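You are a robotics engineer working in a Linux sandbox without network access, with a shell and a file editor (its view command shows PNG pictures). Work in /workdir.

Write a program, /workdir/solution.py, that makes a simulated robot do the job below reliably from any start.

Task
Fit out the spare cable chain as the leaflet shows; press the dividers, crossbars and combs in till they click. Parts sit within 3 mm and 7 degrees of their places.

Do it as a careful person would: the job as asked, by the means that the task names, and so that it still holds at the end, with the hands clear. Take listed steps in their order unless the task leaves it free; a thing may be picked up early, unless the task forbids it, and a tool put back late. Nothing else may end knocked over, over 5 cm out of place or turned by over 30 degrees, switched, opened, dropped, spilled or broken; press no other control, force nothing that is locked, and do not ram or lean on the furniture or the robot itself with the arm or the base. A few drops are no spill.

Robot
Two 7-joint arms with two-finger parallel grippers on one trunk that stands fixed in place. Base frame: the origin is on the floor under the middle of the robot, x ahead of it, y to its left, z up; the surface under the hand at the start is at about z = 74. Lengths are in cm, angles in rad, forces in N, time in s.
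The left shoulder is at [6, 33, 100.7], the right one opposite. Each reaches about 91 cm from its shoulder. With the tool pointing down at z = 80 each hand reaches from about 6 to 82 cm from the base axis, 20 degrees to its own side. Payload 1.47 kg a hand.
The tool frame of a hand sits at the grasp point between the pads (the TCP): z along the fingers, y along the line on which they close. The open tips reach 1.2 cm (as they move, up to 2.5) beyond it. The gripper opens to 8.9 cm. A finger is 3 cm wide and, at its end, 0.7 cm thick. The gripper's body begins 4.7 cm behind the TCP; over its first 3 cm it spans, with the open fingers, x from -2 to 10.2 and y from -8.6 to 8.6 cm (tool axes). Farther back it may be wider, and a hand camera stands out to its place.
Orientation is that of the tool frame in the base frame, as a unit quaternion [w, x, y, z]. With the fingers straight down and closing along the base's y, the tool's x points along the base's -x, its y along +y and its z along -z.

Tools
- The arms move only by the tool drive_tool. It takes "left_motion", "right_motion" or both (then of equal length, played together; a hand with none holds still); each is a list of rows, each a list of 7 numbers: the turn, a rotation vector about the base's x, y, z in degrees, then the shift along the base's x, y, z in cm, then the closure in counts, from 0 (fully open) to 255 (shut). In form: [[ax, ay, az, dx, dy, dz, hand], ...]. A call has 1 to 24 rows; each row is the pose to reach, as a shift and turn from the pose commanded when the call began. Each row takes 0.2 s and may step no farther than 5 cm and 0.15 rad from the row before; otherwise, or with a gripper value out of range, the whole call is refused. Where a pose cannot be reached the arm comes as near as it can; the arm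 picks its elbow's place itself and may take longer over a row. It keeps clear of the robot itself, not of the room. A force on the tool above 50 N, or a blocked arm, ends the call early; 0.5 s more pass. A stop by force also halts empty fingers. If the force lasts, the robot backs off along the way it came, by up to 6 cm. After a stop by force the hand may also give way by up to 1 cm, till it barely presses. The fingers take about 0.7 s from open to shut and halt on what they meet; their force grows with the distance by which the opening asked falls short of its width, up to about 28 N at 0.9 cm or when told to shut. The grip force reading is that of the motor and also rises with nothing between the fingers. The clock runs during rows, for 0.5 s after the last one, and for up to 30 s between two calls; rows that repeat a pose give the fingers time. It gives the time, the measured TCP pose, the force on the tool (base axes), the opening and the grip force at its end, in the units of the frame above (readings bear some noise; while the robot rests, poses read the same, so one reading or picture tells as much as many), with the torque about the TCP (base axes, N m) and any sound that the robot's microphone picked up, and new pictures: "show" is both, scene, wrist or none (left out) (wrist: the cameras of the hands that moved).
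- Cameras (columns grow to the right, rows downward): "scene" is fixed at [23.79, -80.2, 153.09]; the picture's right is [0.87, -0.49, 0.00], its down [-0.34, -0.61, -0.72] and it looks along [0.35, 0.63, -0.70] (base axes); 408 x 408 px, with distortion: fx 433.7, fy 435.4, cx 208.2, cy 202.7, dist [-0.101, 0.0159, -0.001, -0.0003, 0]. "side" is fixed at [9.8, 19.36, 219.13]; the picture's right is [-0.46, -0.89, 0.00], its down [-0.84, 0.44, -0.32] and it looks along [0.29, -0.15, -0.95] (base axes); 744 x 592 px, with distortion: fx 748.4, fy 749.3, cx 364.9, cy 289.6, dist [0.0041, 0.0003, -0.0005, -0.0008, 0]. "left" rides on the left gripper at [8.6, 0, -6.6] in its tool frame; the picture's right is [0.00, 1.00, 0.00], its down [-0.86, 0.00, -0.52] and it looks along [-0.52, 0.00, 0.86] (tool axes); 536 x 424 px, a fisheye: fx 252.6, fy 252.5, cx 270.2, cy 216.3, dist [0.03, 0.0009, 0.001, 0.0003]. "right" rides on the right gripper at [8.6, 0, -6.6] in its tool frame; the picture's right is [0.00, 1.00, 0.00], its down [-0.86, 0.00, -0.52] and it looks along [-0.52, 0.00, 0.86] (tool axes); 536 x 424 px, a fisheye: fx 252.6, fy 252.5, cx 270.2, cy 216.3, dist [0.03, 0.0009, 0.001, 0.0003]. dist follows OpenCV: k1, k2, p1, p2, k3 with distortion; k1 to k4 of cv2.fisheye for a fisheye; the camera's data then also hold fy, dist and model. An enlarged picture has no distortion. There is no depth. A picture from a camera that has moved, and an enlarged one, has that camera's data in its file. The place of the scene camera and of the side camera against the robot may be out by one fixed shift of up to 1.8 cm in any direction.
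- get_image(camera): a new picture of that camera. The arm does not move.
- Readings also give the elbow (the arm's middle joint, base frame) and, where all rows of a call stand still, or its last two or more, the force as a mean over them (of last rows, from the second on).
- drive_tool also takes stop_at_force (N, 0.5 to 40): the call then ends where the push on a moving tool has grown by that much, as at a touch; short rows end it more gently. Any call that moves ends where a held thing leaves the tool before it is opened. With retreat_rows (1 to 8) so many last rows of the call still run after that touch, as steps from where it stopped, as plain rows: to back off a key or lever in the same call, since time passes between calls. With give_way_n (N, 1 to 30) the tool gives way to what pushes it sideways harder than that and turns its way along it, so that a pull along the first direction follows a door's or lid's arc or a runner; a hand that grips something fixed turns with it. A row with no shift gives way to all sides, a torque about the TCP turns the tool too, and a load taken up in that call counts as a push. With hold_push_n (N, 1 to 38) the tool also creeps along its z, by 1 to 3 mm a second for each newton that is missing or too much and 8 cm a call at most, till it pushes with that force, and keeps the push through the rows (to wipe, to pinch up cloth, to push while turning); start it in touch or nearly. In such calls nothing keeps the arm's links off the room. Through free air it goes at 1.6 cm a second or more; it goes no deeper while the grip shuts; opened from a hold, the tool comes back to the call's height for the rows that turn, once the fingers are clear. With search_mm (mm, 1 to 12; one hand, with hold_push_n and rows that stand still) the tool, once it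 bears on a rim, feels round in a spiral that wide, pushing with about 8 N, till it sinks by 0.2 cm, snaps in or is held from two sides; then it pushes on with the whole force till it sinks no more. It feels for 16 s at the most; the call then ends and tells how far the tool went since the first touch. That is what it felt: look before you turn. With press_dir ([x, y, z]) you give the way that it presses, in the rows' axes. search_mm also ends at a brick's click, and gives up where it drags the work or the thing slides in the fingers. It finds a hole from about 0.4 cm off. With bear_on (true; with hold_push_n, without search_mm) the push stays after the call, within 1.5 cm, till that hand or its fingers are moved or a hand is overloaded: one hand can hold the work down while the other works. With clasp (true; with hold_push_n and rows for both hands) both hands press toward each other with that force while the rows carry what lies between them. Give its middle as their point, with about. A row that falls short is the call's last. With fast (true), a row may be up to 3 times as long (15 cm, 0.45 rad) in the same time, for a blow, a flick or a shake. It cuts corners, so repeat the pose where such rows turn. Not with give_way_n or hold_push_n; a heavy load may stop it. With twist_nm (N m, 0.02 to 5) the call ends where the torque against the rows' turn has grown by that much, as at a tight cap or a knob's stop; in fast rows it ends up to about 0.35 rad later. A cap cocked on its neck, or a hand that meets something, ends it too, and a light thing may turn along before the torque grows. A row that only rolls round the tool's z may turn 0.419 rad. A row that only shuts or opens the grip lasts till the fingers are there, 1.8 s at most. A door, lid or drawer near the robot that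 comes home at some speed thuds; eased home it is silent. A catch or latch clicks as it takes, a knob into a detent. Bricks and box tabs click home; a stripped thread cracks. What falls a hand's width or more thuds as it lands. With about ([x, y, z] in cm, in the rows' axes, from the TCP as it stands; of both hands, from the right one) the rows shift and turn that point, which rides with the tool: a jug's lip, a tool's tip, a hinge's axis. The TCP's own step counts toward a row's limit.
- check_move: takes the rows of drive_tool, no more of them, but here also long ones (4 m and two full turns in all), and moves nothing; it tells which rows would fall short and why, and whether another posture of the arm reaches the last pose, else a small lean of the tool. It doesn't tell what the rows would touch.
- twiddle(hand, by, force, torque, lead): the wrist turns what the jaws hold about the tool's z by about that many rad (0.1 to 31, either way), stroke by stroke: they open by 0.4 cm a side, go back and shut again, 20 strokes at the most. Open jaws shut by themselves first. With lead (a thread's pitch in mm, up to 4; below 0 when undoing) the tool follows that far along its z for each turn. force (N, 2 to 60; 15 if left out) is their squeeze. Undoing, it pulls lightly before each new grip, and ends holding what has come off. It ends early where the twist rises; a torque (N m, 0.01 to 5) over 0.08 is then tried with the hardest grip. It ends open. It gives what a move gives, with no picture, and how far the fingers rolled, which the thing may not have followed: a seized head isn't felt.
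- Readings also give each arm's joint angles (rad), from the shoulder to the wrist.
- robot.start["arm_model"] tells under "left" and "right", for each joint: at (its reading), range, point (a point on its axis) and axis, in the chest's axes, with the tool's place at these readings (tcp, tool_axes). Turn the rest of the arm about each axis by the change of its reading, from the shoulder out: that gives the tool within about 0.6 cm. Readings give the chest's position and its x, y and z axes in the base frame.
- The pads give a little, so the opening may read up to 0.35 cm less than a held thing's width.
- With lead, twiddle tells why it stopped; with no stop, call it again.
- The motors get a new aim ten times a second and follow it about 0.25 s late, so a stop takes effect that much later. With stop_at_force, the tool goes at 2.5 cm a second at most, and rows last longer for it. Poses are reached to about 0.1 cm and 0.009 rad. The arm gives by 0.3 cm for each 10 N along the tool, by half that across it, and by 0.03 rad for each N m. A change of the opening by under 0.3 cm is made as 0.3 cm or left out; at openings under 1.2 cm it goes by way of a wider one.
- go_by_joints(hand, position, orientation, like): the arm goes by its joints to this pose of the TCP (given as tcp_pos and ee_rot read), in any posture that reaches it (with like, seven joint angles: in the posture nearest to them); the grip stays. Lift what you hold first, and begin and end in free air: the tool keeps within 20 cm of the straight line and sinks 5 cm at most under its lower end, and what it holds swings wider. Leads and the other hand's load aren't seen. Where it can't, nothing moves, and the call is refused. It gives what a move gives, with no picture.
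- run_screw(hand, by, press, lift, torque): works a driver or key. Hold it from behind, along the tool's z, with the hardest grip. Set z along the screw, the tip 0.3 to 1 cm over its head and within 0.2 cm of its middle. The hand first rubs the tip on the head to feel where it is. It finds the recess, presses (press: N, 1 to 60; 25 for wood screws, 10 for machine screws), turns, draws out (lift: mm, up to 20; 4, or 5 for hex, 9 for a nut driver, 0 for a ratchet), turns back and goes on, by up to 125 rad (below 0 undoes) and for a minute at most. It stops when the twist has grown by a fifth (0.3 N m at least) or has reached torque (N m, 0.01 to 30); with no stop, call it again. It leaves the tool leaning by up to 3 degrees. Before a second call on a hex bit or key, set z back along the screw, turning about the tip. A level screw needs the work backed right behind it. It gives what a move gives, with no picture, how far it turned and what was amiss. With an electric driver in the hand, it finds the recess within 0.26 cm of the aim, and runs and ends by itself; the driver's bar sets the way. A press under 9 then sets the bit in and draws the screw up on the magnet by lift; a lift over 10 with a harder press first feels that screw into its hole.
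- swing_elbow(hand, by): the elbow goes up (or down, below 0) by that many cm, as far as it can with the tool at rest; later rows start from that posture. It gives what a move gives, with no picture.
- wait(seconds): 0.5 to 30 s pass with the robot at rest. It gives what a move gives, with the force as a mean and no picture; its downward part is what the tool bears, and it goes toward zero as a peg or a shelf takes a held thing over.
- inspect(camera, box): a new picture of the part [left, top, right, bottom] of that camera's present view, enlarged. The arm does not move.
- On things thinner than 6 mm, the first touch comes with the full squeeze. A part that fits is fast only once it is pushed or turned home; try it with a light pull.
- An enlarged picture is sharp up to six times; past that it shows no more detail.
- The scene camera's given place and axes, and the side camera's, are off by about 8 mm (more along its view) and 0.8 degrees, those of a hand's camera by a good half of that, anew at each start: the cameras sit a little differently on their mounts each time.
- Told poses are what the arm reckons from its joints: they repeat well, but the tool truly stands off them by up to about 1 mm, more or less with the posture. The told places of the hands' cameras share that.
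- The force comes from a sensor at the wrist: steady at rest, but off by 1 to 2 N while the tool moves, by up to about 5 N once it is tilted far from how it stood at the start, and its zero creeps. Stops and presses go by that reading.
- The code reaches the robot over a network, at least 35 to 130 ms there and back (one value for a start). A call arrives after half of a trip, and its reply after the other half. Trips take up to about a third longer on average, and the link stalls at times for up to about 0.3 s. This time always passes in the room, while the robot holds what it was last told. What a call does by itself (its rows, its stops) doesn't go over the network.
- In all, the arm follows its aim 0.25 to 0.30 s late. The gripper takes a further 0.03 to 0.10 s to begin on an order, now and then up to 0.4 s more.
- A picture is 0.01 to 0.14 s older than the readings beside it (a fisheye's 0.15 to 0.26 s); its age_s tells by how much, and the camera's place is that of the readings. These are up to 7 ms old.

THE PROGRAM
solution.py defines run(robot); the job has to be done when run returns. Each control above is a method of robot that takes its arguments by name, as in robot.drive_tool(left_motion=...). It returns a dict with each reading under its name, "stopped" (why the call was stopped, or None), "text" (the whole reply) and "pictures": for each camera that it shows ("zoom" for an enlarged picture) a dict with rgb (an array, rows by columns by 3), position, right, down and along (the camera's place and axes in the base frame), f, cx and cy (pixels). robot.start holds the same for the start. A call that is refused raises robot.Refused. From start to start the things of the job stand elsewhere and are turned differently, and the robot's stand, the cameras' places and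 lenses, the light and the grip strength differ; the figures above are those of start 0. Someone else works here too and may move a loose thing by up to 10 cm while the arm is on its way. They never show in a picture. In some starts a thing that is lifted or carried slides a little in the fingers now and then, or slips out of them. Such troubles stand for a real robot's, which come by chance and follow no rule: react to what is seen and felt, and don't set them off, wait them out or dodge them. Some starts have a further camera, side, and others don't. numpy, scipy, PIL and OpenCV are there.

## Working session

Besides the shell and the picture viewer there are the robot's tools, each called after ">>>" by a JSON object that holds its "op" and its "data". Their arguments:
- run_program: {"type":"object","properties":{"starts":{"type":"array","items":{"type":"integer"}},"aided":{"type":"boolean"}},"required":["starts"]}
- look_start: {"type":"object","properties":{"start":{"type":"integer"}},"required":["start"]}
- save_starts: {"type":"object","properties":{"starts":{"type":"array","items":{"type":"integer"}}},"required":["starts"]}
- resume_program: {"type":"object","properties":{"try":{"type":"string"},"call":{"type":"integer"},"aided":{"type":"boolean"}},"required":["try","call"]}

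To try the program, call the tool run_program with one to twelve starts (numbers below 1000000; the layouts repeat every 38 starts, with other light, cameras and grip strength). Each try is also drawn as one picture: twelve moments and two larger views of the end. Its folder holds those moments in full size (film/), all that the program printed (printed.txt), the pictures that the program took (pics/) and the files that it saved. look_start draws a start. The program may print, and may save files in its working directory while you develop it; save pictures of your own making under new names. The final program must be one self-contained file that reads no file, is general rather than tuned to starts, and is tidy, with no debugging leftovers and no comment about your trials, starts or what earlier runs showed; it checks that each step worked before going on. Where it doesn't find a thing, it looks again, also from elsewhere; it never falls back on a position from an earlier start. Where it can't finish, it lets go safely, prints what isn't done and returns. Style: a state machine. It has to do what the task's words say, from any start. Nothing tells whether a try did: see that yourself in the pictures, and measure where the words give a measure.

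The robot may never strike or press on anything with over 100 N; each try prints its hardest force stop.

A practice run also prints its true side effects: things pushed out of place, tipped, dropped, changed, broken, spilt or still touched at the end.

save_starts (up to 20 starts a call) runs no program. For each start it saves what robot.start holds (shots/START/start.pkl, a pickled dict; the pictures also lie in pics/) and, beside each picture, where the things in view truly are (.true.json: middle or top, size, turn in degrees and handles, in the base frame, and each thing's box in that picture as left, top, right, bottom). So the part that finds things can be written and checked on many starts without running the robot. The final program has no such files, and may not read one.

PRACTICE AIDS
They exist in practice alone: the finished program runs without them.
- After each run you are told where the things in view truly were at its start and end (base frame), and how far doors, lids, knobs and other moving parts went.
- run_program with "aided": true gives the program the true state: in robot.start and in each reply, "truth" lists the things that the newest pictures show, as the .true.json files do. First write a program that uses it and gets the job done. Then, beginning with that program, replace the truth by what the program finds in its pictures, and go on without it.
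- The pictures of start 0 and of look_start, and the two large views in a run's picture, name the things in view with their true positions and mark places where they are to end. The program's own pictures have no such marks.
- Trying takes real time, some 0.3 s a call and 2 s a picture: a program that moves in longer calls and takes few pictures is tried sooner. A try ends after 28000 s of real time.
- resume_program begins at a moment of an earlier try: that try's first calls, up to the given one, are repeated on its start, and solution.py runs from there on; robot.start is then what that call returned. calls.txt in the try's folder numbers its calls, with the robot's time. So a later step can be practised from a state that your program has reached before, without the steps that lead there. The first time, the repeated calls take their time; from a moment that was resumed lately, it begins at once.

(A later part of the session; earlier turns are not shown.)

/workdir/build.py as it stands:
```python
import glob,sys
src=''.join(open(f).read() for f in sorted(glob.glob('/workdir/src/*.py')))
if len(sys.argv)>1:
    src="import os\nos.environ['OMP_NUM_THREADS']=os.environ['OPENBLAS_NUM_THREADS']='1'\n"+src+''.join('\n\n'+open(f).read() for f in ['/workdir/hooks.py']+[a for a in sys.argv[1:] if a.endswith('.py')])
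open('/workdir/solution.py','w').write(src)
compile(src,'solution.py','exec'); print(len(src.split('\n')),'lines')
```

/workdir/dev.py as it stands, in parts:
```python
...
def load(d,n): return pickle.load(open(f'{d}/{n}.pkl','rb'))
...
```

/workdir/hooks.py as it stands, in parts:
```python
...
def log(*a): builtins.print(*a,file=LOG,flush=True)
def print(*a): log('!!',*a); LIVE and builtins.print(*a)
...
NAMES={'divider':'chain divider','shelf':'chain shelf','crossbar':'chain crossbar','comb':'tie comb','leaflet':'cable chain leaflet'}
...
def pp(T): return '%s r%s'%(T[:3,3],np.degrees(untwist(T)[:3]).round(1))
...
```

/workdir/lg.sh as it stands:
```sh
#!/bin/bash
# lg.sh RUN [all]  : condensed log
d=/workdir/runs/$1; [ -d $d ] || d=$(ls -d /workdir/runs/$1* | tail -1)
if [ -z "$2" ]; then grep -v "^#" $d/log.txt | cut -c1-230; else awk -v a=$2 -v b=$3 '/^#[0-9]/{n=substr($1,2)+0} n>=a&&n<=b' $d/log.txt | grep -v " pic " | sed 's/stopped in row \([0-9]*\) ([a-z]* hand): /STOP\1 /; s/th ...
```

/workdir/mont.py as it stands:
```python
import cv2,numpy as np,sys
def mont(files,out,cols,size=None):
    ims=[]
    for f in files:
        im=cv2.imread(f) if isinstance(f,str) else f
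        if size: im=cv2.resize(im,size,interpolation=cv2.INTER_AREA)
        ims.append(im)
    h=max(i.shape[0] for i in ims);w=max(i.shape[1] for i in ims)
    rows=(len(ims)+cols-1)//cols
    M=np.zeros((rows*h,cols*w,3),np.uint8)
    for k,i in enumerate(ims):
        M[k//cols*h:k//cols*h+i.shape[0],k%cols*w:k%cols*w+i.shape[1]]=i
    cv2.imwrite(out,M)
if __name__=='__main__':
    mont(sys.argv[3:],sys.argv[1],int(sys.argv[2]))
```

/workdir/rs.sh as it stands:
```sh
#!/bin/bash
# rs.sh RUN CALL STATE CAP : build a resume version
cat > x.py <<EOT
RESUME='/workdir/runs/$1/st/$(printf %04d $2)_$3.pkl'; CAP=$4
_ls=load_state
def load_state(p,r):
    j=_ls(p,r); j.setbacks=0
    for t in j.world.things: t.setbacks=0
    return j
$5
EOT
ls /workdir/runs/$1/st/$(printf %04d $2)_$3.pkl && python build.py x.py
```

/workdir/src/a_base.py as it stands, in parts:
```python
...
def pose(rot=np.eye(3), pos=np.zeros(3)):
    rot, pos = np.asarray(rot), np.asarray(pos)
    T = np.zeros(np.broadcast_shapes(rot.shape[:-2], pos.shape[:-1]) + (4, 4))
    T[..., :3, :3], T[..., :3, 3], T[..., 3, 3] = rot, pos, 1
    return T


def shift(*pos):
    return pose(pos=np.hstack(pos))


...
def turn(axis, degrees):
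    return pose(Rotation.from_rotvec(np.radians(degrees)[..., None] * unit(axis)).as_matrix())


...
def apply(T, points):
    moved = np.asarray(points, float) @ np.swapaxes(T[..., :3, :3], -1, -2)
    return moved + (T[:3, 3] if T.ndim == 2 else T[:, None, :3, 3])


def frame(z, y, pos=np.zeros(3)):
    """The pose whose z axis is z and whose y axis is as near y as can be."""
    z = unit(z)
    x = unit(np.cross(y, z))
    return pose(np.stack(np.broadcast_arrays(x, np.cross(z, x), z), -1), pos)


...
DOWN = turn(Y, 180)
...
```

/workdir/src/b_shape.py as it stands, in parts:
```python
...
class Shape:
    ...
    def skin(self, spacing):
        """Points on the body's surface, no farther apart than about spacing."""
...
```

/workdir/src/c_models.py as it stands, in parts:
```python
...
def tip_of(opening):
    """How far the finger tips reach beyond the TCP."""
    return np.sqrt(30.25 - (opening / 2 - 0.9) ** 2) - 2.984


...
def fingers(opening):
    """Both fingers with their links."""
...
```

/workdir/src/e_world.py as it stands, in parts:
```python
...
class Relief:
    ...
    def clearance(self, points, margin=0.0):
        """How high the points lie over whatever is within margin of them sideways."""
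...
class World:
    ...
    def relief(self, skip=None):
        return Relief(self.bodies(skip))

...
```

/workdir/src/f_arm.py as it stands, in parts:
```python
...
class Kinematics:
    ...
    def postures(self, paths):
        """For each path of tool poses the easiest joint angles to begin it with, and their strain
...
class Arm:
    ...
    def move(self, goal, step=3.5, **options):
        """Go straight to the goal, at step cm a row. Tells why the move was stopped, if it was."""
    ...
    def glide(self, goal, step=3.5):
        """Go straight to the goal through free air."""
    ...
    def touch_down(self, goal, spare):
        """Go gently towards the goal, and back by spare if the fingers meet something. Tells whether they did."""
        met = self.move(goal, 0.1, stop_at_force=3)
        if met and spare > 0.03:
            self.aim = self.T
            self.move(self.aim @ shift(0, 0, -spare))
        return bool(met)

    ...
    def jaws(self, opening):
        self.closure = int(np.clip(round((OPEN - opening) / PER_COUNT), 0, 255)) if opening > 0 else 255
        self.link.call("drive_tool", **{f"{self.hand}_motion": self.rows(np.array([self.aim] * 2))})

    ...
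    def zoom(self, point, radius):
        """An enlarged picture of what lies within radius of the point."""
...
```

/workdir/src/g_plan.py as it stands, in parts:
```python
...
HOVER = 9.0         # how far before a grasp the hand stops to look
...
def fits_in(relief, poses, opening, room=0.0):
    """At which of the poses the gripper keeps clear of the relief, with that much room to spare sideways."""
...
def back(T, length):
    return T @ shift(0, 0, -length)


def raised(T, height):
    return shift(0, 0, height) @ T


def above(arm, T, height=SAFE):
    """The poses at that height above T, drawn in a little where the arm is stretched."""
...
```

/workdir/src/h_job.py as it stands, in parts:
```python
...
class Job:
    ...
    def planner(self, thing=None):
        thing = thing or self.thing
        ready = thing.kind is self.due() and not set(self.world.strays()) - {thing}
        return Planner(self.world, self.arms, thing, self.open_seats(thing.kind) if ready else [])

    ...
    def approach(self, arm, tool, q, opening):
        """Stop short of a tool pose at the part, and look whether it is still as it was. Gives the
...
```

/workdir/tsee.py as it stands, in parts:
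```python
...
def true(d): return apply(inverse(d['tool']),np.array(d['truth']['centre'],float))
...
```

View /workdir/runs/030_start51/pics/461_zoom.png

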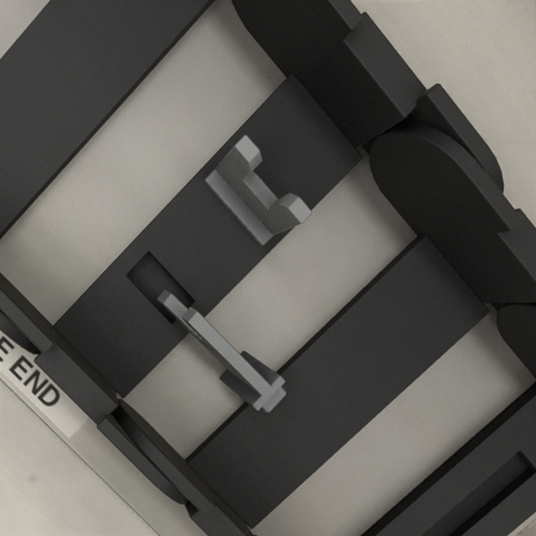

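```bash
cd /workdir && python - <<'EOF'
import json,glob,numpy as np
for n in range(38):
    T={}
    for f in glob.glob(f'shots/{n}/pics/*.true.json'):
        d=json.load(open(f)); things=d if isinstance(d,list) else d.get('things',d)
        for t in things: T[(t['name'],tuple(t['centre']))]=t
    odd=[(k[0][6:],k[1],t.get('tilt')) for k,t in T.items() if (k[0]=='chain divider' and abs(k[1][2]-74.4)>0.1 and abs(k[1][2]-76.1)>0.15 and abs(k[1][2]-76.3)>0.15) or (k[0]=='chain crossbar' and abs(k[1][2]-74.7)>0.1) or (k[0]=='tie comb' and abs(k[1][2]-74.6)>0.1) or (k[0]=='chain shelf' and abs(k[1][2]-76.1)>0.1)]
    if odd: print(n,odd)
EOF
cat > xd.txt <<'EOF'
def tr(self,arm):
    arm.zoom(self.thing.place,6)
    c=[(np.linalg.norm(np.array(u['centre'])-self.thing.place),i,u) for i,u in enumerate(self.link.readings.get('truth') or []) if u['name']==NAMES[self.thing.kind.name]]
    log('   TRUTH',{k:v for k,v in min(c)[2].items() if k not in('name','box')} if c else None)
def _decide(self):
    thing=self.thing; P=self.planner(); whole=self.world.relief()
    arm=self.arms[0]
    mid=apply(thing.T,np.array(XP))
    best=None
    for dx in (0,0.2,0.4,0.6,0.8):
        for roll in (0,180):
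            T=back(pose(pos=mid+[dx,0,0])@turn(Z,roll)@DOWN,tip_of(0))
            tips=fingers(0).skin(0.2); tips=apply(T,tips[tips[:,2]>tip_of(0)-2])
            T[2,3]-=whole.clearance(tips).min()
            ok=fits_in(P.relief,T[None],0)[0]
            q,s=arm.joints.postures(np.array([[above(arm,back(T,HOVER)),T]]))
            if ok and np.isfinite(s[0]) and best is None: best=T,q[0]
    T,q=best; log('tool',T[:3,3],'tips',apply(T,[0,0,tip_of(0)]),'part',pp(thing.T))
    tool=self.approach(arm,T,q,0)
    tr(self,arm)
    arm.glide(back(tool,3.0)); arm.glide(back(tool,0.6))
    arm.move(back(tool,-0.5),0.1,stop_at_force=3)
    tr(self,arm)
    arm.aim=arm.T
    for k in range(6):
        arm.move(shift(0.5*np.array(XD))@arm.aim,0.1,hold_push_n=XF,press_dir=[0,0,-1]); arm.aim=arm.T
        tr(self,arm)
    arm.glide(raised(arm.aim,4)); tr(self,arm)
    return None
_D=[None]
_hs=hook_states
def hook_states():
    _hs(); _D[0]=Job.decide; _decide.__name__='decide'; Job.decide=_decide
XF=4; XP=[0,0,-1.0]; XD=[1,0,0]
EOF
./rs.sh 029_start51 399 decide 480 "$(cat xd.txt)"
```

```text
0 [('divider', (61.2, -19.3, 75.6), 97), ('divider', (63.6, -3.2, 75.7), 82)]
1 [('divider', (55.5, -9.2, 75.4), 80), ('mb', (53.9, 5.5, 75.8), 90)]
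2 [('divider', (70.1, -26.4, 75.0), 112), ('divider', (58.3, 1.5, 75.6), 70), ('mb', (37.5, 23.6, 75.9), 0), ('mb', (62.5, 19.1, 75.8), 90)]
3 [('mb', (56.5, 5.3, 75.8), 90)]
4 [('divider', (67.2, -34.9, 75.1), 71), ('divider', (62.9, -19.3, 75.5), 74)]
5 [('divider', (58.5, -23.7, 75.6), 97), ('mb', (52.0, -24.7, 74.8), 82)]
7 [('divider', (53.1, -19.1, 75.4), 79), ('divider', (76.7, -12.1, 75.0), 103), ('divider', (69.3, -8.0, 75.0), 115)]
8 [('divider', (55.9, -11.8, 75.5), 104), ('mb', (65.3, -2.6, 74.8), 97)]
9 [('divider', (56.1, -25.3, 75.6), 93), ('mb', (67.4, -27.6, 74.8), 88), ('mb', (56.6, -1.4, 75.8), 90)]
10 [('divider', (59.3, 0.9, 75.4), 90), ('divider', (64.6, -9.0, 74.6), 90), ('divider', (64.8, -16.4, 74.6), 90), ('mb', (65.5, 6.9, 74.9), 96)]
11 [('divider', (69.2, -24.8, 74.9), 79)]
12 [('divider', (53.1, -3.0, 74.6), 90), ('divider', (52.7, -16.7, 74.6), 98), ('divider', (62.0, -37.3, 75.0), 115), ('divider', (61.8, -14.1, 75.6), 97), ('mb', (71.1, 18.5, 74.8), 81)]
14 [('divider', (65.6, 5.4, 74.6), 92), ('mb', (57.6, 33.9, 75.8), 90)]
15 [('divider', (60.9, -2.8, 75.6), 98), ('divider', (62.7, -11.2, 75.6), 97)]
16 [('divider', (56.3, 15.8, 75.6), 98), ('divider', (69.4, -9.5, 75.0), 94)]
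17 [('divider', (70.7, -3.4, 74.6), 98), ('mb', (51.8, 30.9, 74.8), 82)]
18 [('divider', (62.6, -16.4, 75.6), 97), ('divider', (68.9, -26.6, 74.6), 90), ('mb', (62.2, -6.1, 75.8), 90)]
19 [('divider', (53.6, -29.4, 75.6), 95), ('divider', (53.6, -16.9, 75.4), 90), ('divider', (64.3, -51.6, 75.3), 82), ('mb', (58.3, -24.1, 75.8), 90)]
20 [('divider', (71.0, -23.5, 74.6), 90), ('divider', (64.0, -31.1, 75.5), 64), ('divider', (63.3, -21.3, 75.6), 98), ('mb', (63.0, 9.2, 75.8), 90)]
21 [('divider', (53.5, -22.6, 74.7), 97), ('mb', (63.2, -17.8, 75.8), 90)]
22 [('divider', (43.5, -32.8, 75.2), 67), ('divider', (54.4, 7.8, 75.7), 90)]
23 [('divider', (56.2, 0.7, 75.4), 97), ('mb', (67.6, 20.7, 75.6), 74)]
24 [('divider', (60.6, -3.0, 75.6), 90), ('divider', (58.2, -6.7, 75.3), 111)]
25 [('mb', (61.9, -25.8, 75.6), 116)]
27 [('divider', (56.9, -28.0, 75.5), 66), ('mb', (62.3, -1.1, 75.8), 90)]
28 [('divider', (49.1, -3.2, 74.8), 100), ('divider', (64.0, -3.3, 74.8), 100), ('mb', (56.3, -7.8, 75.8), 90)]
29 [('divider', (53.4, -5.3, 75.6), 97), ('divider', (47.6, 7.1, 74.7), 98), ('mb', (45.3, -2.0, 74.8), 90), ('mb', (65.8, 24.5, 74.9), 94)]
30 [('mb', (56.1, 19.5, 75.8), 90)]
31 [('divider', (59.5, 8.7, 75.5), 103)]
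32 [('divider', (59.0, -19.2, 75.6), 97)]
33 [('divider', (64.0, -0.7, 75.6), 97), ('divider', (51.8, -33.0, 75.2), 69), ('mb', (63.8, 10.3, 75.8), 90)]
34 [('divider', (70.5, 13.3, 74.6), 91), ('divider', (58.5, 3.9, 75.5), 74)]
35 [('mb', (62.9, -14.7, 75.8), 90)]
36 [('divider', (54.7, 1.6, 75.6), 93), ('divider', (57.6, -13.0, 75.6), 97)]
37 [('divider', (55.8, -12.4, 75.6), 97), ('mb', (55.8, 9.7, 75.8), 90)]
/workdir/runs/029_start51/st/0399_decide.pkl
2509 lines
```

>>> {"op": "resume_program", "data": {"try": "029_start51", "call": 399, "aided": true}}

```text
start 51: the program ran to its end; ended at 557 s after 34 calls; force stops 0; side effects: none; picture: runs/031_start51/film.png
truly, at the start (base frame, cm): chain shelf middle [69.3, -28.0, 76.1], turned -95.0 degrees; chain shelf middle [68.7, -34.6, 76.1], turned -95.0 degrees; chain divider middle [44.0, 4.2, 74.4], turned -150.0 degrees; chain divider middle [30.6, -17.1, 74.4], turned -103.0 degrees; chain divider middle [77.3, -5.5, 74.4], turned -3.0 degrees; chain divider middle [59.9, -48.2, 74.4], turned 62.0 degrees; chain crossbar middle [34.1, 25.8, 74.7], turned 72.0 degrees; chain crossbar middle [45.8, 31.1, 74.7], turned 179.0 degrees; chain crossbar middle [58.1, 41.7, 74.7], turned 57.0 degrees; chain crossbar middle [77.7, 25.0, 74.7], turned 96.0 degrees; chain crossbar middle [62.4, 25.7, 74.7], turned -83.0 degrees; tie comb middle [72.9, 15.6, 74.6], turned -87.0 degrees; tie comb middle [70.6, -16.9, 74.6], turned 67.0 degrees; divider holder middle [62.2, -30.7, 74.9], turned -95.0 degrees; comb holder middle [71.0, 0.0, 74.8], turned -90.0 degrees
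truly, at the end (base frame, cm): chain shelf middle [69.3, -28.0, 76.1], turned -95.0 degrees; chain shelf middle [68.7, -34.6, 76.1], turned -95.0 degrees; chain divider middle [58.3, -6.2, 76.8], turned -90.0 degrees; chain divider middle [58.3, 6.2, 76.8], turned 90.0 degrees; chain divider middle [53.9, -8.5, 75.3], turned 175.0 degrees; chain divider middle [54.7, 6.2, 76.8], turned -90.0 degrees; chain crossbar middle [34.1, 25.8, 74.7], turned 72.0 degrees; chain crossbar middle [45.8, 31.1, 74.7], turned 179.0 degrees; chain crossbar middle [58.1, 41.7, 74.7], turned 57.0 degrees; chain crossbar middle [77.7, 25.0, 74.7], turned 96.0 degrees; chain crossbar middle [62.4, 25.7, 74.7], turned -83.0 degrees; tie comb middle [72.9, 15.6, 74.6], turned -87.0 degrees; tie comb middle [70.6, -16.9, 74.6], turned 67.0 degrees; comb holder middle [71.0, 0.0, 74.8], turned -90.0 degrees; divider holder middle [62.2, -30.7, 74.9], turned -95.0 degrees; cable chain leaflet middle [91.1, -0.8, 87.3], turned -88.0 degrees
Not done: 1 x divider
Not done: 2 x shelf
Not done: 5 x crossbar
Not done: 2 x comb
```

```bash
cd /workdir && cut -c1-260 $(ls -d runs/* | tail -1)/log.txt | grep -v " pic "
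```

```text
tool [53.53 -9.34 77.94] tips [53.53 -9.34 75.5 ] part [53.02 -8.36 75.15] r[  4.5 112.1 135.1]
#400 522 go_by r 0  [36.04, -39.89, 100.03] F [0.0, 0.4, -0.4] w 0.0 20.6 
#401 526 go_by l 0  [53.5, -9.38, 89.04] F [0.3, 0.2, 0.0] w 0.0 20.5 
#402 527 drive l 2  [53.51, -9.34, 89.04] F [0.1, 0.2, -0.1] w 0.0 20.7 
#403 528 drive l 1  [53.58, -9.4, 86.99] F [0.2, 0.0, 0.2] w 0.0 20.4 
    verify None (0.0s)
   TRUTH {'centre': [53.1, -8.4, 75.3], 'size': [2.6, 1.2, 4.4], 'yaw': 175.0, 'tilt': 79, 'foot_top_z': [74.3, 76.3]}
#407 530 drive l 2  [53.54, -9.35, 81.0] F [0.0, 0.1, 0.6] w 0.0 21.5 
#408 531 drive l 1  [53.52, -9.33, 78.48] F [0.1, 0.2, -0.3] w 0.0 20.6 
#409 534 drive l 11 {'stop_at_force': 3} [53.53, -9.38, 78.05] F [0.0, 0.4, 0.5] w 0.0 20.6 stopped in row 8 (left hand): the force on the tool changed by as much as was asked; the commanded pose now lies on the row's line, as far along as the tool got
   TRUTH {'centre': [53.1, -8.4, 75.3], 'size': [2.6, 1.2, 4.4], 'yaw': 175.0, 'tilt': 77, 'foot_top_z': [74.3, 76.4]}
#412 537 drive l 6 {'hold_push_n': 4, 'press_dir': [0, 0, -1]} [54.03, -9.3, 77.86] F [-0.3, 0.8, 2.9] w 0.0 21.3 
   TRUTH {'centre': [53.0, -8.6, 75.3], 'size': [2.6, 1.2, 4.4], 'yaw': -180.0, 'tilt': 80, 'foot_top_z': [74.3, 76.2]}
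#415 540 drive l 6 {'hold_push_n': 4, 'press_dir': [0, 0, -1]} [54.4, -9.32, 77.84] F [-3.2, 2.1, 4.0] w 0.0 22.2 
   TRUTH {'centre': [53.1, -8.6, 75.3], 'size': [2.6, 1.2, 4.4], 'yaw': 180.0, 'tilt': 80, 'foot_top_z': [74.3, 76.2]}
#418 543 drive l 6 {'hold_push_n': 4, 'press_dir': [0, 0, -1]} [54.91, -9.34, 77.85] F [-4.0, 2.9, 5.3] w 0.0 21.8 
   TRUTH {'centre': [53.2, -8.6, 75.3], 'size': [2.6, 1.2, 4.4], 'yaw': 180.0, 'tilt': 80, 'foot_top_z': [74.3, 76.2]}
#421 546 drive l 5 {'hold_push_n': 4, 'press_dir': [0, 0, -1]} [55.39, -9.32, 77.84] F [-3.0, 1.8, 3.9] w 0.0 22.1 
   TRUTH {'centre': [53.3, -8.6, 75.3], 'size': [2.6, 1.2, 4.4], 'yaw': 180.0, 'tilt': 80, 'foot_top_z': [74.3, 76.3]}
#424 549 drive l 6 {'hold_push_n': 4, 'press_dir': [0, 0, -1]} [55.96, -9.31, 77.84] F [-2.2, 1.8, 4.6] w 0.0 21.7 
   TRUTH {'centre': [53.6, -8.6, 75.3], 'size': [2.6, 1.2, 4.4], 'yaw': 178.0, 'tilt': 80, 'foot_top_z': [74.3, 76.3]}
#427 552 drive l 5 {'hold_push_n': 4, 'press_dir': [0, 0, -1]} [56.53, -9.36, 77.83] F [-1.1, 1.2, 4.4] w 0.0 22.0 
   TRUTH {'centre': [53.8, -8.5, 75.4], 'size': [2.6, 1.2, 4.4], 'yaw': 175.0, 'tilt': 81, 'foot_top_z': [74.3, 76.5]}
#430 555 drive l 2  [56.44, -9.32, 81.65] F [-0.1, -0.1, 0.0] w 0.0 20.7 
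#431 556 drive l 1  [56.6, -9.42, 81.89] F [0.2, -0.1, -0.1] w 0.0 21.1 
   TRUTH {'centre': [53.9, -8.5, 75.3], 'size': [2.6, 1.2, 4.4], 'yaw': 175.0, 'tilt': 79, 'foot_top_z': [74.3, 76.3]}
!! Not done: 1 x divider
!! Not done: 2 x shelf
!! Not done: 5 x crossbar
!! Not done: 2 x comb
END cpu 1 calls 433 pics 10 clicks 3
```

```bash
cd /workdir && ./lg.sh 025_start34 | sed -n 4,30p | cut -c1-200
cat > xd.txt <<'EOF'
def tr(self,arm):
    arm.zoom(self.thing.place,6)
    c=[(np.linalg.norm(np.array(u['centre'])-self.thing.place),i,u) for i,u in enumerate(self.link.readings.get('truth') or []) if u['name']==NAMES[self.thing.kind.name]]
    log('   TRUTH',{k:v for k,v in min(c)[2].items() if k not in('name','box')} if c else None)
def _decide(self):
    thing=self.thing; P=self.planner(); whole=self.world.relief()
    arm=self.arms[0]
    s=np.sign(thing.T[2,1])
    a,b=apply(thing.T,np.array([[0,s*0.5,-1.6],[0,0,2.2]])); mid=(a+b)/2
    best=None
    for dx in (0,0.2,0.4,0.6,0.8):
        for roll in (1,-1):
            T=frame(-Z,roll*(b-a),mid+[dx,0,0]); T=turn(Z,0)@T
            T=pose(T[:3,:3]@turn(X,roll*XS)[:3,:3],T[:3,3])
            T=back(T,tip_of(3.8))
            tips=fingers(4.4).skin(0.2); tips=apply(T,tips[tips[:,2]>tip_of(4.4)-2])
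            T[2,3]-=whole.clearance(tips).min()
            ok=fits_in(P.relief,raised(T,0.1)[None],4.4)[0]
            q,st=arm.joints.postures(np.array([[above(arm,back(T,HOVER)),T]]))
            if ok and np.isfinite(st[0]) and best is None: best=T,q[0]
    T,q=best; log('tool',pp(T),'tips',apply(T,[0,0,tip_of(4.4)]),'part',pp(thing.T),a,b)
    tool=self.approach(arm,T,q,4.4)
    tr(self,arm)
    arm.glide(back(tool,3.0)); arm.glide(back(tool,0.6))
    arm.touch_down(back(tool,-0.4),0.04)
    tr(self,arm)
    arm.jaws(0); tr(self,arm)
    arm.move(raised(arm.aim,2),0.3); tr(self,arm)
    arm.move(raised(arm.aim,8),2); tr(self,arm)
    return None
_D=[None]
_hs=hook_states
def hook_states():
    _hs(); _D[0]=Job.decide; _decide.__name__='decide'; Job.decide=_decide
XS=0
EOF
./rs.sh 029_start51 399 decide 480 "$(cat xd.txt)"
```

```text
== choose  call 73 cpu 9 setbacks 0
== locate divider call 73 cpu 9 setbacks 0
    refit_chain True 0.73 n649 moved [ 0.11  0.03 -0.04] now [61.38 14.96 73.96] r[ 0.  0. -0.] (0.2s)
    relocate True 0.80 d[-0.02  0.09  0.01] r[ 3.1 -0.3  0.5] at [58.44  3.89 75.37] tilt 74 truth-d [0.06 0.01 0.13] tilt 74 (0.4s)
== decide divider call 81 cpu 9 setbacks 0
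    pick left pass pinch4 cost 16.5 gap 0.5 tilt 16 bite 0.24 (1.2s)
    nudge ('cost 27.2', 'right', array([-0.5,  1.9]), 'tilt 6', 'moves', array([0.1, 0.5]), 'turn 6') (1.7s)
== pick divider call 81 cpu 12 setbacks 0
    verify 0.89 n295 d[ 0.05 -0.01  0.07] r[-0.8  0.7  0.1] truth-d [0.02 0.02 0.07] tilt 74 (0.0s)
== measure divider call 92 cpu 12 setbacks 0
    see 0.82 n156 d[-0.02 -0.01 -0.01] r[ 0.1  0.  -0.4] hold [-1.51  1.73  2.74] truth-d [0.04 0.   0.05] tilt 74 (0.0s)
== hand_over divider call 94 cpu 13 setbacks 0
    see 0.80 n153 d[-0.01  0.   -0.02] r[ 0.1  0.  -0.1] hold [-1.5   1.74  2.73] truth-d [ 0.02  0.01 -0.  ] tilt 83 (0.0s)
== measure divider call 109 cpu 13 setbacks 0
    see 0.83 n124 d[ 0.   -0.01  0.01] r[0.1 0.1 0.1] hold [ 0.3  -0.01  2.99] truth-d [-0.03 -0.04  0.04] tilt 83 (0.0s)
== carry divider call 111 cpu 13 setbacks 0
== align divider call 113 cpu 13 setbacks 0
    refit_chain True 0.74 n329 moved [ 0.01 -0.06  0.01] now [61.4  14.9  73.97] r[-0.  0. -0.] (0.1s)
    see 0.83 n126 d[ 0.   -0.    0.01] r[-0.   0.1  0. ] hold [ 0.3  -0.    2.99] truth-d [0.03 0.08 0.08] tilt 0 (0.0s)
    refit_chain True 0.64 n314 moved [-0.03 -0.06 -0.01] now [61.37 14.83 73.96] r[-0.1 -0.  -0. ] (0.1s)
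== insert divider call 120 cpu 13 setbacks 0
== press divider call 122 cpu 13 setbacks 0
== let_go divider call 127 cpu 13 setbacks 0
== check divider call 130 cpu 13 setbacks 0
    verify 0.85 n227 d[0.1  0.07 0.06] r[ 0.1  0.  -0.2] truth-d [0.04 0.09 0.02] tilt 0 (0.0s)
== choose divider call 133 cpu 14 setbacks 0
== locate divider call 133 cpu 14 setbacks 0
/workdir/runs/029_start51/st/0399_decide.pkl
2510 lines
```

>>> {"op": "resume_program", "data": {"try": "029_start51", "call": 399, "aided": true}}

```text
start 51: the program ran to its end; ended at 545 s after 22 calls; force stops 0; side effects: none; picture: runs/032_start51/film.png
truly, at the start (base frame, cm): chain shelf middle [69.3, -28.0, 76.1], turned -95.0 degrees; chain shelf middle [68.7, -34.6, 76.1], turned -95.0 degrees; chain divider middle [44.0, 4.2, 74.4], turned -150.0 degrees; chain divider middle [30.6, -17.1, 74.4], turned -103.0 degrees; chain divider middle [77.3, -5.5, 74.4], turned -3.0 degrees; chain divider middle [59.9, -48.2, 74.4], turned 62.0 degrees; chain crossbar middle [34.1, 25.8, 74.7], turned 72.0 degrees; chain crossbar middle [45.8, 31.1, 74.7], turned 179.0 degrees; chain crossbar middle [58.1, 41.7, 74.7], turned 57.0 degrees; chain crossbar middle [77.7, 25.0, 74.7], turned 96.0 degrees; chain crossbar middle [62.4, 25.7, 74.7], turned -83.0 degrees; tie comb middle [72.9, 15.6, 74.6], turned -87.0 degrees; tie comb middle [70.6, -16.9, 74.6], turned 67.0 degrees; divider holder middle [62.2, -30.7, 74.9], turned -95.0 degrees; comb holder middle [71.0, 0.0, 74.8], turned -90.0 degrees
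truly, at the end (base frame, cm): chain shelf middle [69.3, -28.0, 76.1], turned -95.0 degrees; chain shelf middle [68.7, -34.6, 76.1], turned -95.0 degrees; chain divider middle [58.3, -6.2, 76.8], turned -90.0 degrees; chain divider middle [58.3, 6.2, 76.8], turned 90.0 degrees; chain divider middle [53.1, -8.4, 75.3], turned 175.0 degrees; chain divider middle [54.7, 6.2, 76.8], turned -90.0 degrees; chain crossbar middle [34.1, 25.8, 74.7], turned 72.0 degrees; chain crossbar middle [45.8, 31.1, 74.7], turned 179.0 degrees; chain crossbar middle [58.1, 41.7, 74.7], turned 57.0 degrees; chain crossbar middle [77.7, 25.0, 74.7], turned 96.0 degrees; chain crossbar middle [62.4, 25.7, 74.7], turned -83.0 degrees; tie comb middle [72.9, 15.6, 74.6], turned -87.0 degrees; tie comb middle [70.6, -16.9, 74.6], turned 67.0 degrees; comb holder middle [71.0, 0.0, 74.8], turned -90.0 degrees; divider holder middle [62.2, -30.7, 74.9], turned -95.0 degrees; cable chain leaflet middle [91.1, -0.8, 87.3], turned -88.0 degrees
Not done: 1 x divider
Not done: 2 x shelf
Not done: 5 x crossbar
Not done: 2 x comb
```

```bash
cd /workdir && cut -c1-260 $(ls -d runs/* | tail -1)/log.txt | grep -v " pic "
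```

```text
tool [53.04 -8.11 82.07] r[  8.2 179.8   0. ] tips [53.04 -8.11 79.71] part [53.02 -8.36 75.15] r[  4.5 112.1 135.1] [ 52.86 -10.01  75.34] [53.21 -6.2  75.55]
#400 522 go_by r 0  [35.95, -40.0, 100.03] F [-0.2, -0.5, -0.3] w 0.0 20.7 
#401 525 go_by l 0  [52.98, -8.11, 91.05] F [-0.1, 0.0, -0.1] w 0.0 20.7 
#402 527 drive l 2  [52.97, -8.14, 91.06] F [0.0, 0.3, 0.0] w 4.36 0.1 
#403 528 drive l 1  [52.97, -8.15, 91.06] F [0.0, 0.3, -0.3] w 4.36 0.0 
    verify 0.76 n126 d[ 0.17 -0.04  0.  ] r[ 0.1 -0.2 -0.3] truth-d [-0.08 -0.    0.15] tilt 79 (0.0s)
   TRUTH {'centre': [53.1, -8.4, 75.3], 'size': [2.6, 1.2, 4.4], 'yaw': 175.0, 'tilt': 79, 'foot_top_z': [74.3, 76.3]}
#407 530 drive l 2  [53.18, -8.11, 85.01] F [-0.2, 0.1, -0.1] w 4.36 0.0 
#408 531 drive l 1  [53.13, -8.17, 82.6] F [0.2, 0.1, -0.3] w 4.36 0.0 
#409 533 drive l 11 {'stop_at_force': 3} [53.18, -8.18, 82.17] F [0.2, 0.3, 0.6] w 4.36 0.0 stopped in row 7 (left hand): the force on the tool changed by as much as was asked; the commanded pose now lies on the row's line, as far along as the tool got
#410 534 drive l 1  [53.18, -8.18, 82.17] F [-0.1, 0.2, 0.2] w 4.36 0.0 
   TRUTH {'centre': [53.1, -8.4, 75.3], 'size': [2.6, 1.2, 4.4], 'yaw': 175.0, 'tilt': 79, 'foot_top_z': [74.3, 76.3]}
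#413 537 drive l 2  [53.19, -8.15, 82.17] F [0.2, 0.2, -0.3] w 0.0 22.3 
   TRUTH {'centre': [53.1, -8.4, 75.3], 'size': [2.6, 1.2, 4.4], 'yaw': 175.0, 'tilt': 79, 'foot_top_z': [74.3, 76.3]}
#416 540 drive l 7  [53.21, -8.18, 84.22] F [0.3, 0.0, -0.1] w 0.0 23.1 
   TRUTH {'centre': [53.1, -8.4, 75.3], 'size': [2.6, 1.2, 4.4], 'yaw': 175.0, 'tilt': 79, 'foot_top_z': [74.3, 76.3]}
#419 543 drive l 5  [53.14, -8.14, 92.13] F [0.0, 0.3, -0.7] w 0.0 23.2 
   TRUTH {'centre': [53.1, -8.4, 75.3], 'size': [2.6, 1.2, 4.4], 'yaw': 175.0, 'tilt': 79, 'foot_top_z': [74.3, 76.3]}
!! Not done: 1 x divider
!! Not done: 2 x shelf
!! Not done: 5 x crossbar
!! Not done: 2 x comb
END cpu 1 calls 421 pics 6 clicks 3
```

```bash
cd /workdir && sed -i 's/if ok and np.isfinite(st\[0\]) and best is None/if ok and T[2,3]<79 and np.isfinite(st[0]) and best is None/' xd.txt && ./rs.sh 029_start51 399 decide 480 "$(cat xd.txt)"
```

```text
/workdir/runs/029_start51/st/0399_decide.pkl
2510 lines
```

>>> {"op": "resume_program", "data": {"try": "029_start51", "call": 399, "aided": true}}

```text
start 51: the program ran to its end; ended at 545 s after 22 calls; force stops 0; side effects: chain divider2 is still touched; picture: runs/033_start51/film.png
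truly, at the start (base frame, cm): chain shelf middle [69.3, -28.0, 76.1], turned -95.0 degrees; chain shelf middle [68.7, -34.6, 76.1], turned -95.0 degrees; chain divider middle [44.0, 4.2, 74.4], turned -150.0 degrees; chain divider middle [30.6, -17.1, 74.4], turned -103.0 degrees; chain divider middle [77.3, -5.5, 74.4], turned -3.0 degrees; chain divider middle [59.9, -48.2, 74.4], turned 62.0 degrees; chain crossbar middle [34.1, 25.8, 74.7], turned 72.0 degrees; chain crossbar middle [45.8, 31.1, 74.7], turned 179.0 degrees; chain crossbar middle [58.1, 41.7, 74.7], turned 57.0 degrees; chain crossbar middle [77.7, 25.0, 74.7], turned 96.0 degrees; chain crossbar middle [62.4, 25.7, 74.7], turned -83.0 degrees; tie comb middle [72.9, 15.6, 74.6], turned -87.0 degrees; tie comb middle [70.6, -16.9, 74.6], turned 67.0 degrees; divider holder middle [62.2, -30.7, 74.9], turned -95.0 degrees; comb holder middle [71.0, 0.0, 74.8], turned -90.0 degrees
truly, at the end (base frame, cm): chain shelf middle [69.3, -28.0, 76.1], turned -95.0 degrees; chain shelf middle [68.7, -34.6, 76.1], turned -95.0 degrees; chain divider middle [58.3, -6.2, 76.8], turned -90.0 degrees; chain divider middle [58.3, 6.2, 76.8], turned 90.0 degrees; chain divider middle [53.1, -8.3, 83.5], turned 172.0 degrees; chain divider middle [54.7, 6.2, 76.8], turned -90.0 degrees; chain crossbar middle [34.1, 25.8, 74.7], turned 72.0 degrees; chain crossbar middle [45.8, 31.1, 74.7], turned 179.0 degrees; chain crossbar middle [58.1, 41.7, 74.7], turned 57.0 degrees; chain crossbar middle [77.7, 25.0, 74.7], turned 96.0 degrees; chain crossbar middle [62.4, 25.7, 74.7], turned -83.0 degrees; tie comb middle [72.9, 15.6, 74.6], turned -87.0 degrees; tie comb middle [70.6, -16.9, 74.6], turned 67.0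 degrees; comb holder middle [71.0, 0.0, 74.8], turned -90.0 degrees; divider holder middle [62.2, -30.7, 74.9], turned -95.0 degrees; cable chain leaflet middle [91.1, -0.8, 87.3], turned -88.0 degrees
Not done: 1 x divider
Not done: 2 x shelf
Not done: 5 x crossbar
Not done: 2 x comb
```

```bash
cd /workdir && cut -c1-260 $(ls -d runs/* | tail -1)/log.txt | grep -v " pic "
```

```text
tool [53.84 -8.11 77.62] r[  8.2 179.8   0. ] tips [53.84 -8.11 75.26] part [53.02 -8.36 75.15] r[  4.5 112.1 135.1] [ 52.86 -10.01  75.34] [53.21 -6.2  75.55]
#400 522 go_by r 0  [35.95, -40.0, 100.03] F [-0.2, -0.5, -0.3] w 0.0 20.7 
#401 525 go_by l 0  [53.79, -8.18, 89.05] F [0.0, -0.1, 0.0] w 0.0 20.7 
#402 526 drive l 2  [53.77, -8.15, 89.02] F [0.0, -0.2, 0.0] w 4.36 0.1 
#403 528 drive l 1  [53.8, -8.09, 86.64] F [0.0, 0.2, -0.4] w 4.36 0.2 
    verify 0.87 n106 d[0.17 0.01 0.06] r[ 0.5 -0.1 -0.7] truth-d [-0.08 -0.05  0.09] tilt 79 (0.0s)
   TRUTH {'centre': [53.1, -8.4, 75.3], 'size': [2.6, 1.2, 4.4], 'yaw': 175.0, 'tilt': 79, 'foot_top_z': [74.3, 76.3]}
#407 530 drive l 2  [53.96, -8.19, 80.7] F [-0.1, 0.0, -0.2] w 4.36 0.1 
#408 531 drive l 1  [53.96, -8.11, 78.33] F [0.2, 0.2, -0.3] w 4.36 0.1 
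#409 534 drive l 11 {'stop_at_force': 3} [53.94, -8.28, 77.67] F [0.1, 0.1, 1.1] w 4.39 0.5 stopped in row 10 (left hand): the force on the tool changed by as much as was asked; the commanded pose now lies on the row's line, as far along as the tool got
#410 535 drive l 1  [53.97, -8.17, 77.71] F [-0.2, -0.4, 0.9] w 4.39 0.2 
   TRUTH {'centre': [53.1, -8.4, 75.4], 'size': [2.6, 1.2, 4.4], 'yaw': 174.0, 'tilt': 76, 'foot_top_z': [74.3, 76.5]}
#413 538 drive l 2  [54.82, -7.69, 78.92] F [3.2, 8.8, 16.2] w 1.12 27.8 
   TRUTH {'centre': [53.3, -8.6, 76.0], 'size': [2.6, 1.2, 4.4], 'yaw': 161.0, 'tilt': 59, 'foot_top_z': [74.2, 77.7]}
#416 541 drive l 7  [54.37, -8.14, 80.35] F [2.6, 0.6, 7.6] w 0.49 25.8 
   TRUTH {'centre': [53.1, -8.8, 76.6], 'size': [2.6, 1.2, 4.4], 'yaw': 168.0, 'tilt': 29, 'foot_top_z': [74.2, 78.9]}
#419 544 drive l 4  [53.96, -8.1, 87.7] F [0.1, 0.0, -0.6] w 0.36 25.3 
   TRUTH {'centre': [58.3, -6.2, 76.8], 'size': [2.6, 1.2, 4.4], 'yaw': -90.0, 'tilt': 0, 'foot_top_z': [74.6, 79.0]}
!! Not done: 1 x divider
!! Not done: 2 x shelf
!! Not done: 5 x crossbar
!! Not done: 2 x comb
END cpu 1 calls 421 pics 6 clicks 3
```

```bash
cd /workdir && ./lg.sh 029_start51 406 420 | cut -c1-200; ./lg.sh 029_start51 450 462 | cut -c1-200;  ./lg.sh 029_start51 485 498 | cut -c1-200; python -c "import mujoco" 
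```

```text
    refit_chain True 0.81 n683 moved [-0.   -0.    0.04] now [56.37  0.04 73.97] r[-0.  0.  0.] (0.1s)
    relocate True 0.76 d[-0.  -0.   0.1] r[-0.2  0.1 -0. ] at [53.01 -8.36 75.24] tilt 80 truth-d [ 0.09 -0.04  0.06] tilt 79 (0.6s)
== decide divider call 406 cpu 57 setbacks 3.0
    pick None (0.0s)
    nudge ('cost 7.6', 'left', array([0., 2.]), 'tilt 15', 'moves', array([0.1, 1.4]), 'turn 7') (1.0s)
== nudge divider call 406 cpu 58 setbacks 3.0
#407 532 go_by r 0  [36.03, -40.05, 99.96] F [-0.3, 0.6, -0.2] w 0.0 21.4 
#408 535 go_by l 0  [54.82, -9.02, 88.98] F [0.7, 0.6, 0.5] w 0.0 21.8 
#409 537 drive l 2  [54.77, -9.19, 89.04] F [0.9, 0.6, 0.5] w 0.0 20.9 
#410 538 drive l 1  [54.74, -9.09, 86.59] F [0.7, 0.6, 0.2] w 0.0 21.3 
    verify 0.92 n268 d[ 0.07 -0.05  0.06] r[0.5 0.9 0.3] truth-d [ 0.02  0.01 -0.01] tilt 79 (0.0s)
#413 541 drive l 2  [54.44, -10.75, 80.83] F [0.9, 0.7, 0.0] w 0.0 21.0 
#414 544 drive l 10 {sf: 4} [54.2, -11.36, 78.16] F [0.7, 0.5, 0.4] w 0.0 21.3 
#415 545 drive l 5 {sf: 3} [54.15, -11.51, 77.81] F [1.0, 0.6, 0.5] w 0.0 20.8 
#416 546 drive l 1  [54.13, -11.51, 77.91] F [1.1, 0.4, 0.6] w 0.0 21.0 
#417 548 drive l 5 {sf: 6} [54.15, -9.47, 78.09] F [0.9, -0.9, 2.8] w 0.0 20.8 
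#418 549 drive l 1  [54.14, -9.66, 78.1] F [-0.2, 1.1, 3.8] w 0.0 20.9 
#419 550 drive l 2  [54.53, -8.85, 81.81] F [0.7, 0.7, 0.3] w 0.0 21.2 
#420 551 drive l 1  [54.58, -8.87, 81.97] F [0.6, 0.6, 0.4] w 0.0 21.3 
== locate divider call 420 cpu 58 setbacks 3.5
    refit_chain True 0.86 n684 moved [0.03 0.01 0.01] now [56.38  0.06 73.95] r[-0.   0.   0.1] (0.1s)
    relocate True 0.72 d[-0.61 -0.41 -0.03] r[-6.9 -1.4 22.9] at [53.25 -8.24 75.41] tilt 83 truth-d [ 0.05 -0.06 -0.11] tilt 78 (1.4s)
== decide divider call 450 cpu 62 setbacks 4.0
    pick None (0.0s)
    nudge ('cost 6.6', 'right', array([0.5, 1.9]), 'tilt 4', 'moves', array([0. , 1.2]), 'turn 4') (1.1s)
== nudge divider call 450 cpu 64 setbacks 4.0
#451 595 go_by r 0  [53.39, -11.36, 88.92] F [-0.4, -0.1, 0.0] w 0.0 20.7 
#452 596 drive r 2  [53.38, -11.37, 88.93] F [-0.5, 0.0, -0.2] w 0.0 21.2 
#453 597 drive r 1  [53.2, -11.4, 87.15] F [-0.6, -0.1, -0.1] w 0.0 20.8 
    verify 0.75 n112 d[-0.04  0.06 -0.  ] r[ 0.6  0.4 -1.1] truth-d [ 0.09 -0.12 -0.11] tilt 78 (0.0s)
#456 600 drive r 2  [53.69, -11.49, 81.18] F [-0.1, 0.0, -0.1] w 0.0 20.5 
#457 602 drive r 10 {sf: 4} [53.8, -11.54, 78.29] F [-0.5, -0.1, -0.5] w 0.0 21.2 
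#458 604 drive r 5 {sf: 3} [53.8, -11.52, 77.94] F [-0.6, -0.1, -0.4] w 0.0 21.5 
#459 605 drive r 1  [53.79, -11.53, 78.06] F [-0.5, 0.0, -0.2] w 0.0 20.9 
#460 606 drive r 5 {sf: 6} [54.35, -9.58, 78.13] F [-1.3, 0.0, 1.4] w 0.0 21.2 
#461 607 drive r 1  [54.32, -9.78, 78.13] F [-0.6, 0.1, 0.1] w 0.0 21.1 
#462 608 drive r 2  [54.0, -9.91, 82.13] F [-0.3, 0.0, -0.6] w 0.0 20.6 
== locate divider call 462 cpu 64 setbacks 4.5
    refit_chain True 0.82 n691 moved [-0.05 -0.01  0.  ] now [56.33  0.04 73.94] r[-0.   0.   0.1] (0.1s)
    relocate True 0.66 d[-0.03 -0.02 -0.  ] r[-1.3 -0.7 -0.2] at [53.18 -8.23 75.45] tilt 84 truth-d [ 0.12  0.03 -0.15] tilt 78 (0.6s)
== decide divider call 485 cpu 68 setbacks 5.5
    pick None (0.0s)
    nudge ('cost 8.0', 'left', array([0., 2.]), 'tilt 2', 'moves', array([0.1, 1.2]), 'turn 3') (1.2s)
== nudge divider call 485 cpu 69 setbacks 5.5
#486 646 go_by r 0  [36.02, -39.93, 100.04] F [0.0, 0.5, -0.1] w 0.0 20.9 
#487 648 go_by l 0  [54.22, -12.2, 88.97] F [0.7, 0.6, -0.1] w 0.0 20.9 
#488 649 drive l 2  [54.23, -12.18, 89.01] F [0.6, 0.4, 0.0] w 0.0 20.8 
#489 650 drive l 1  [54.21, -12.17, 86.62] F [0.8, 0.5, -0.4] w 0.0 21.0 
    verify 0.59 n278 d[ 0.23 -0.19  0.  ] r[ 0.6 -0.1  1. ] truth-d [-0.11  0.22 -0.15] tilt 78 (0.0s)
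#492 653 drive l 2  [54.38, -12.54, 80.61] F [0.5, 0.7, 0.3] w 0.0 21.1 
#493 655 drive l 10 {sf: 4} [54.32, -12.57, 77.83] F [0.6, 0.1, -0.1] w 0.0 21.0 
#494 657 drive l 5 {sf: 3} [54.34, -12.57, 77.65] F [0.3, 0.6, 0.5] w 0.0 21.1 STOP5 force
#495 658 drive l 1  [54.36, -12.57, 77.74] F [0.7, 0.4, 0.0] w 0.0 21.2 
#496 660 drive l 6 {sf: 6} [54.34, -10.64, 77.77] F [0.5, 0.0, 0.8] w 0.0 21.0 
#497 661 drive l 1  [54.3, -11.03, 77.72] F [0.7, 0.1, -0.2] w 0.0 20.7 
#498 662 drive l 2  [54.4, -10.73, 81.82] F [0.9, 0.4, 0.0] w 0.0 21.3 
== locate divider call 498 cpu 69 setbacks 6.0
```

```bash
cd /workdir && cat t11.py; cat ed.py; cat dv.py | head -30; nproc; free -g | head -2; du -sh runs
```

```text
# stress test of relocate: belief displaced, views as taken
exec(open('rp.py').read())
LOG=open('/dev/null','w')
import copy
kinds=sys.argv[1].split(','); amt=float(sys.argv[2]); step=int(sys.argv[3]); off=int(sys.argv[4]) if len(sys.argv)>4 else 0
rng=np.random.default_rng(1); res=[]
files=[f for f in sorted(glob.glob('runs/02[56]_*/st/*_locate.pkl'))]
TP={}
_tape=tape
def tape(r):
    if r not in TP: TP.clear(); TP[r]=_tape(r)
    return TP[r]
_r=World.relocate; i=0
for f in files:
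    r=f.split('/')[1].replace('start',''); n=int(os.path.basename(f)[:4])
    job=load_state(f,None); th=job.thing
    if th is None or th.kind.name not in kinds: continue
    i+=1
    if i%step!=off: continue
    job=load_state(f,Tape(r,n,9999)); th=job.thing
    try: views=next(job.look_at((5,)))
    except BaseException as e: continue
    W=job.world
    if not _r(W,th,views): continue
    tr=[u for u in job.link.readings['truth'] if u['name']==NAMES[th.kind.name]]
    if not tr: continue
    u=min(tr,key=lambda u:np.linalg.norm(np.array(u['centre'])-th.place))
    dt=abs(angle(th.T[:3,2],Z)-u['tilt']); dt=min(dt,180-dt) if th.kind is SHELVES else dt
    if np.linalg.norm(np.array(u['centre'])-th.place)>.3 or dt>8: continue
    T0=th.T.copy(); s0=th.score
    for k in range(2):
        d=unit(np.r_[rng.normal(size=2),0])*rng.uniform(0.3,1)*amt
        th.T=shift(T0[:3,3]+d)@turn(Z,rng.normal()*25)@pose(T0[:3,:3]); th.score=0
        t0=time.process_time(); ok=_r(W,th,views); e=apart(th.shape,th.T,T0)
        res.append((bool(ok),e,th.score,time.process_time()-t0))
        if not ok or e>.4: builtins.print(r,n,th.kind.name,'d %.1f'%np.linalg.norm(d),bool(ok),'err %.1f score %.2f (true %.2f)'%(e,th.score,s0),flush=True)
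R=np.array(res); builtins.print(len(R),'lost',(R[:,0]==0).sum(),'wrong',((R[:,0]>0)&(R[:,1]>.4)).sum(),'time %.2f'%R[:,3].mean())
def sub(f,a,b):
    import glob
    f=f if '.' in f else glob.glob('/workdir/src/%s_*.py'%f)[0]
    s=open(f).read(); assert s.count(a)==1,(f,s.count(a),a); open(f,'w').write(s.replace(a,b))
def between(f,a,b,new):
    import glob
    f=f if '.' in f else glob.glob('/workdir/src/%s_*.py'%f)[0]
    s=open(f).read(); assert s.count(a)==1,(f,s.count(a),a); i=s.index(a); j=s.index(b,i+1) if b else len(s); open(f,'w').write(s[:i]+new+s[j:])
import glob,pickle,json,time,os,sys
os.environ['OMP_NUM_THREADS']=os.environ['OPENBLAS_NUM_THREADS']='1'
for _f in sorted(glob.glob('/workdir/src/*.py')): exec(compile(open(_f).read(),_f,'exec'))
np.set_printoptions(precision=3,suppress=True,linewidth=200)
from mont import mont
def getv(s):
    S=pickle.load(open(sorted(glob.glob(f'/workdir/runs/*_start{s}/survey.pkl'))[-1],'rb'))
    for v in S['views']: v['pic']['rgb']=cv2.imdecode(v['pic']['rgb'],1)
    return S
STARTS=[2,4,7,10,12,19,20,23,24,25,29,33]
def overlay(v,items,gamma=.7,scale=1):
    im=np.ascontiguousarray((255*(v.rgb/255)**gamma).astype(np.uint8)[...,::-1])
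    if scale!=1: im=cv2.resize(im,None,fx=scale,fy=scale,interpolation=cv2.INTER_CUBIC)
    for sh,T in items:
        p,n,o=edge_samples(sh,T,v,3000)
        for u,oo in zip(v.project(apply(T,p)),o):
            u=np.round((u+.5)*scale-.5).astype(int); im[u[1],u[0]]=(0,255,0) if oo else (0,0,255)
            if scale>1.1: im[u[1]:u[1]+2,u[0]:u[0]+2]=(0,255,0) if oo else (0,0,255)
    return im
def bind(solids,pts):
    C=np.vstack(solids); off=np.cumsum([0]+[len(s) for s in solids])
    I=np.array([(off[k]+i,off[k]+j) for k,s in enumerate(solids) for i,j in itertools.combinations(range(len(s)),2)])
    A=C[I[:,0]];B=C[I[:,1]];D=B-A;L=(D*D).sum(1)+1e-12
    t=((pts[:,None]-A)*D).sum(2)/L
    d=np.linalg.norm(pts[:,None]-A-np.clip(t,0,1)[...,None]*D,axis=2)+1e-5*np.sqrt(L)
    k=d.argmin(1); t=t[np.arange(len(k)),k]
    base=A[k]+t[:,None]*D[k]
    return I[k],t,pts-base
def mounts(S):
    M={}
2
               total        used        free      shared  buff/cache   available
Mem:               3           0           3           0           0           3
9.6G	runs
```

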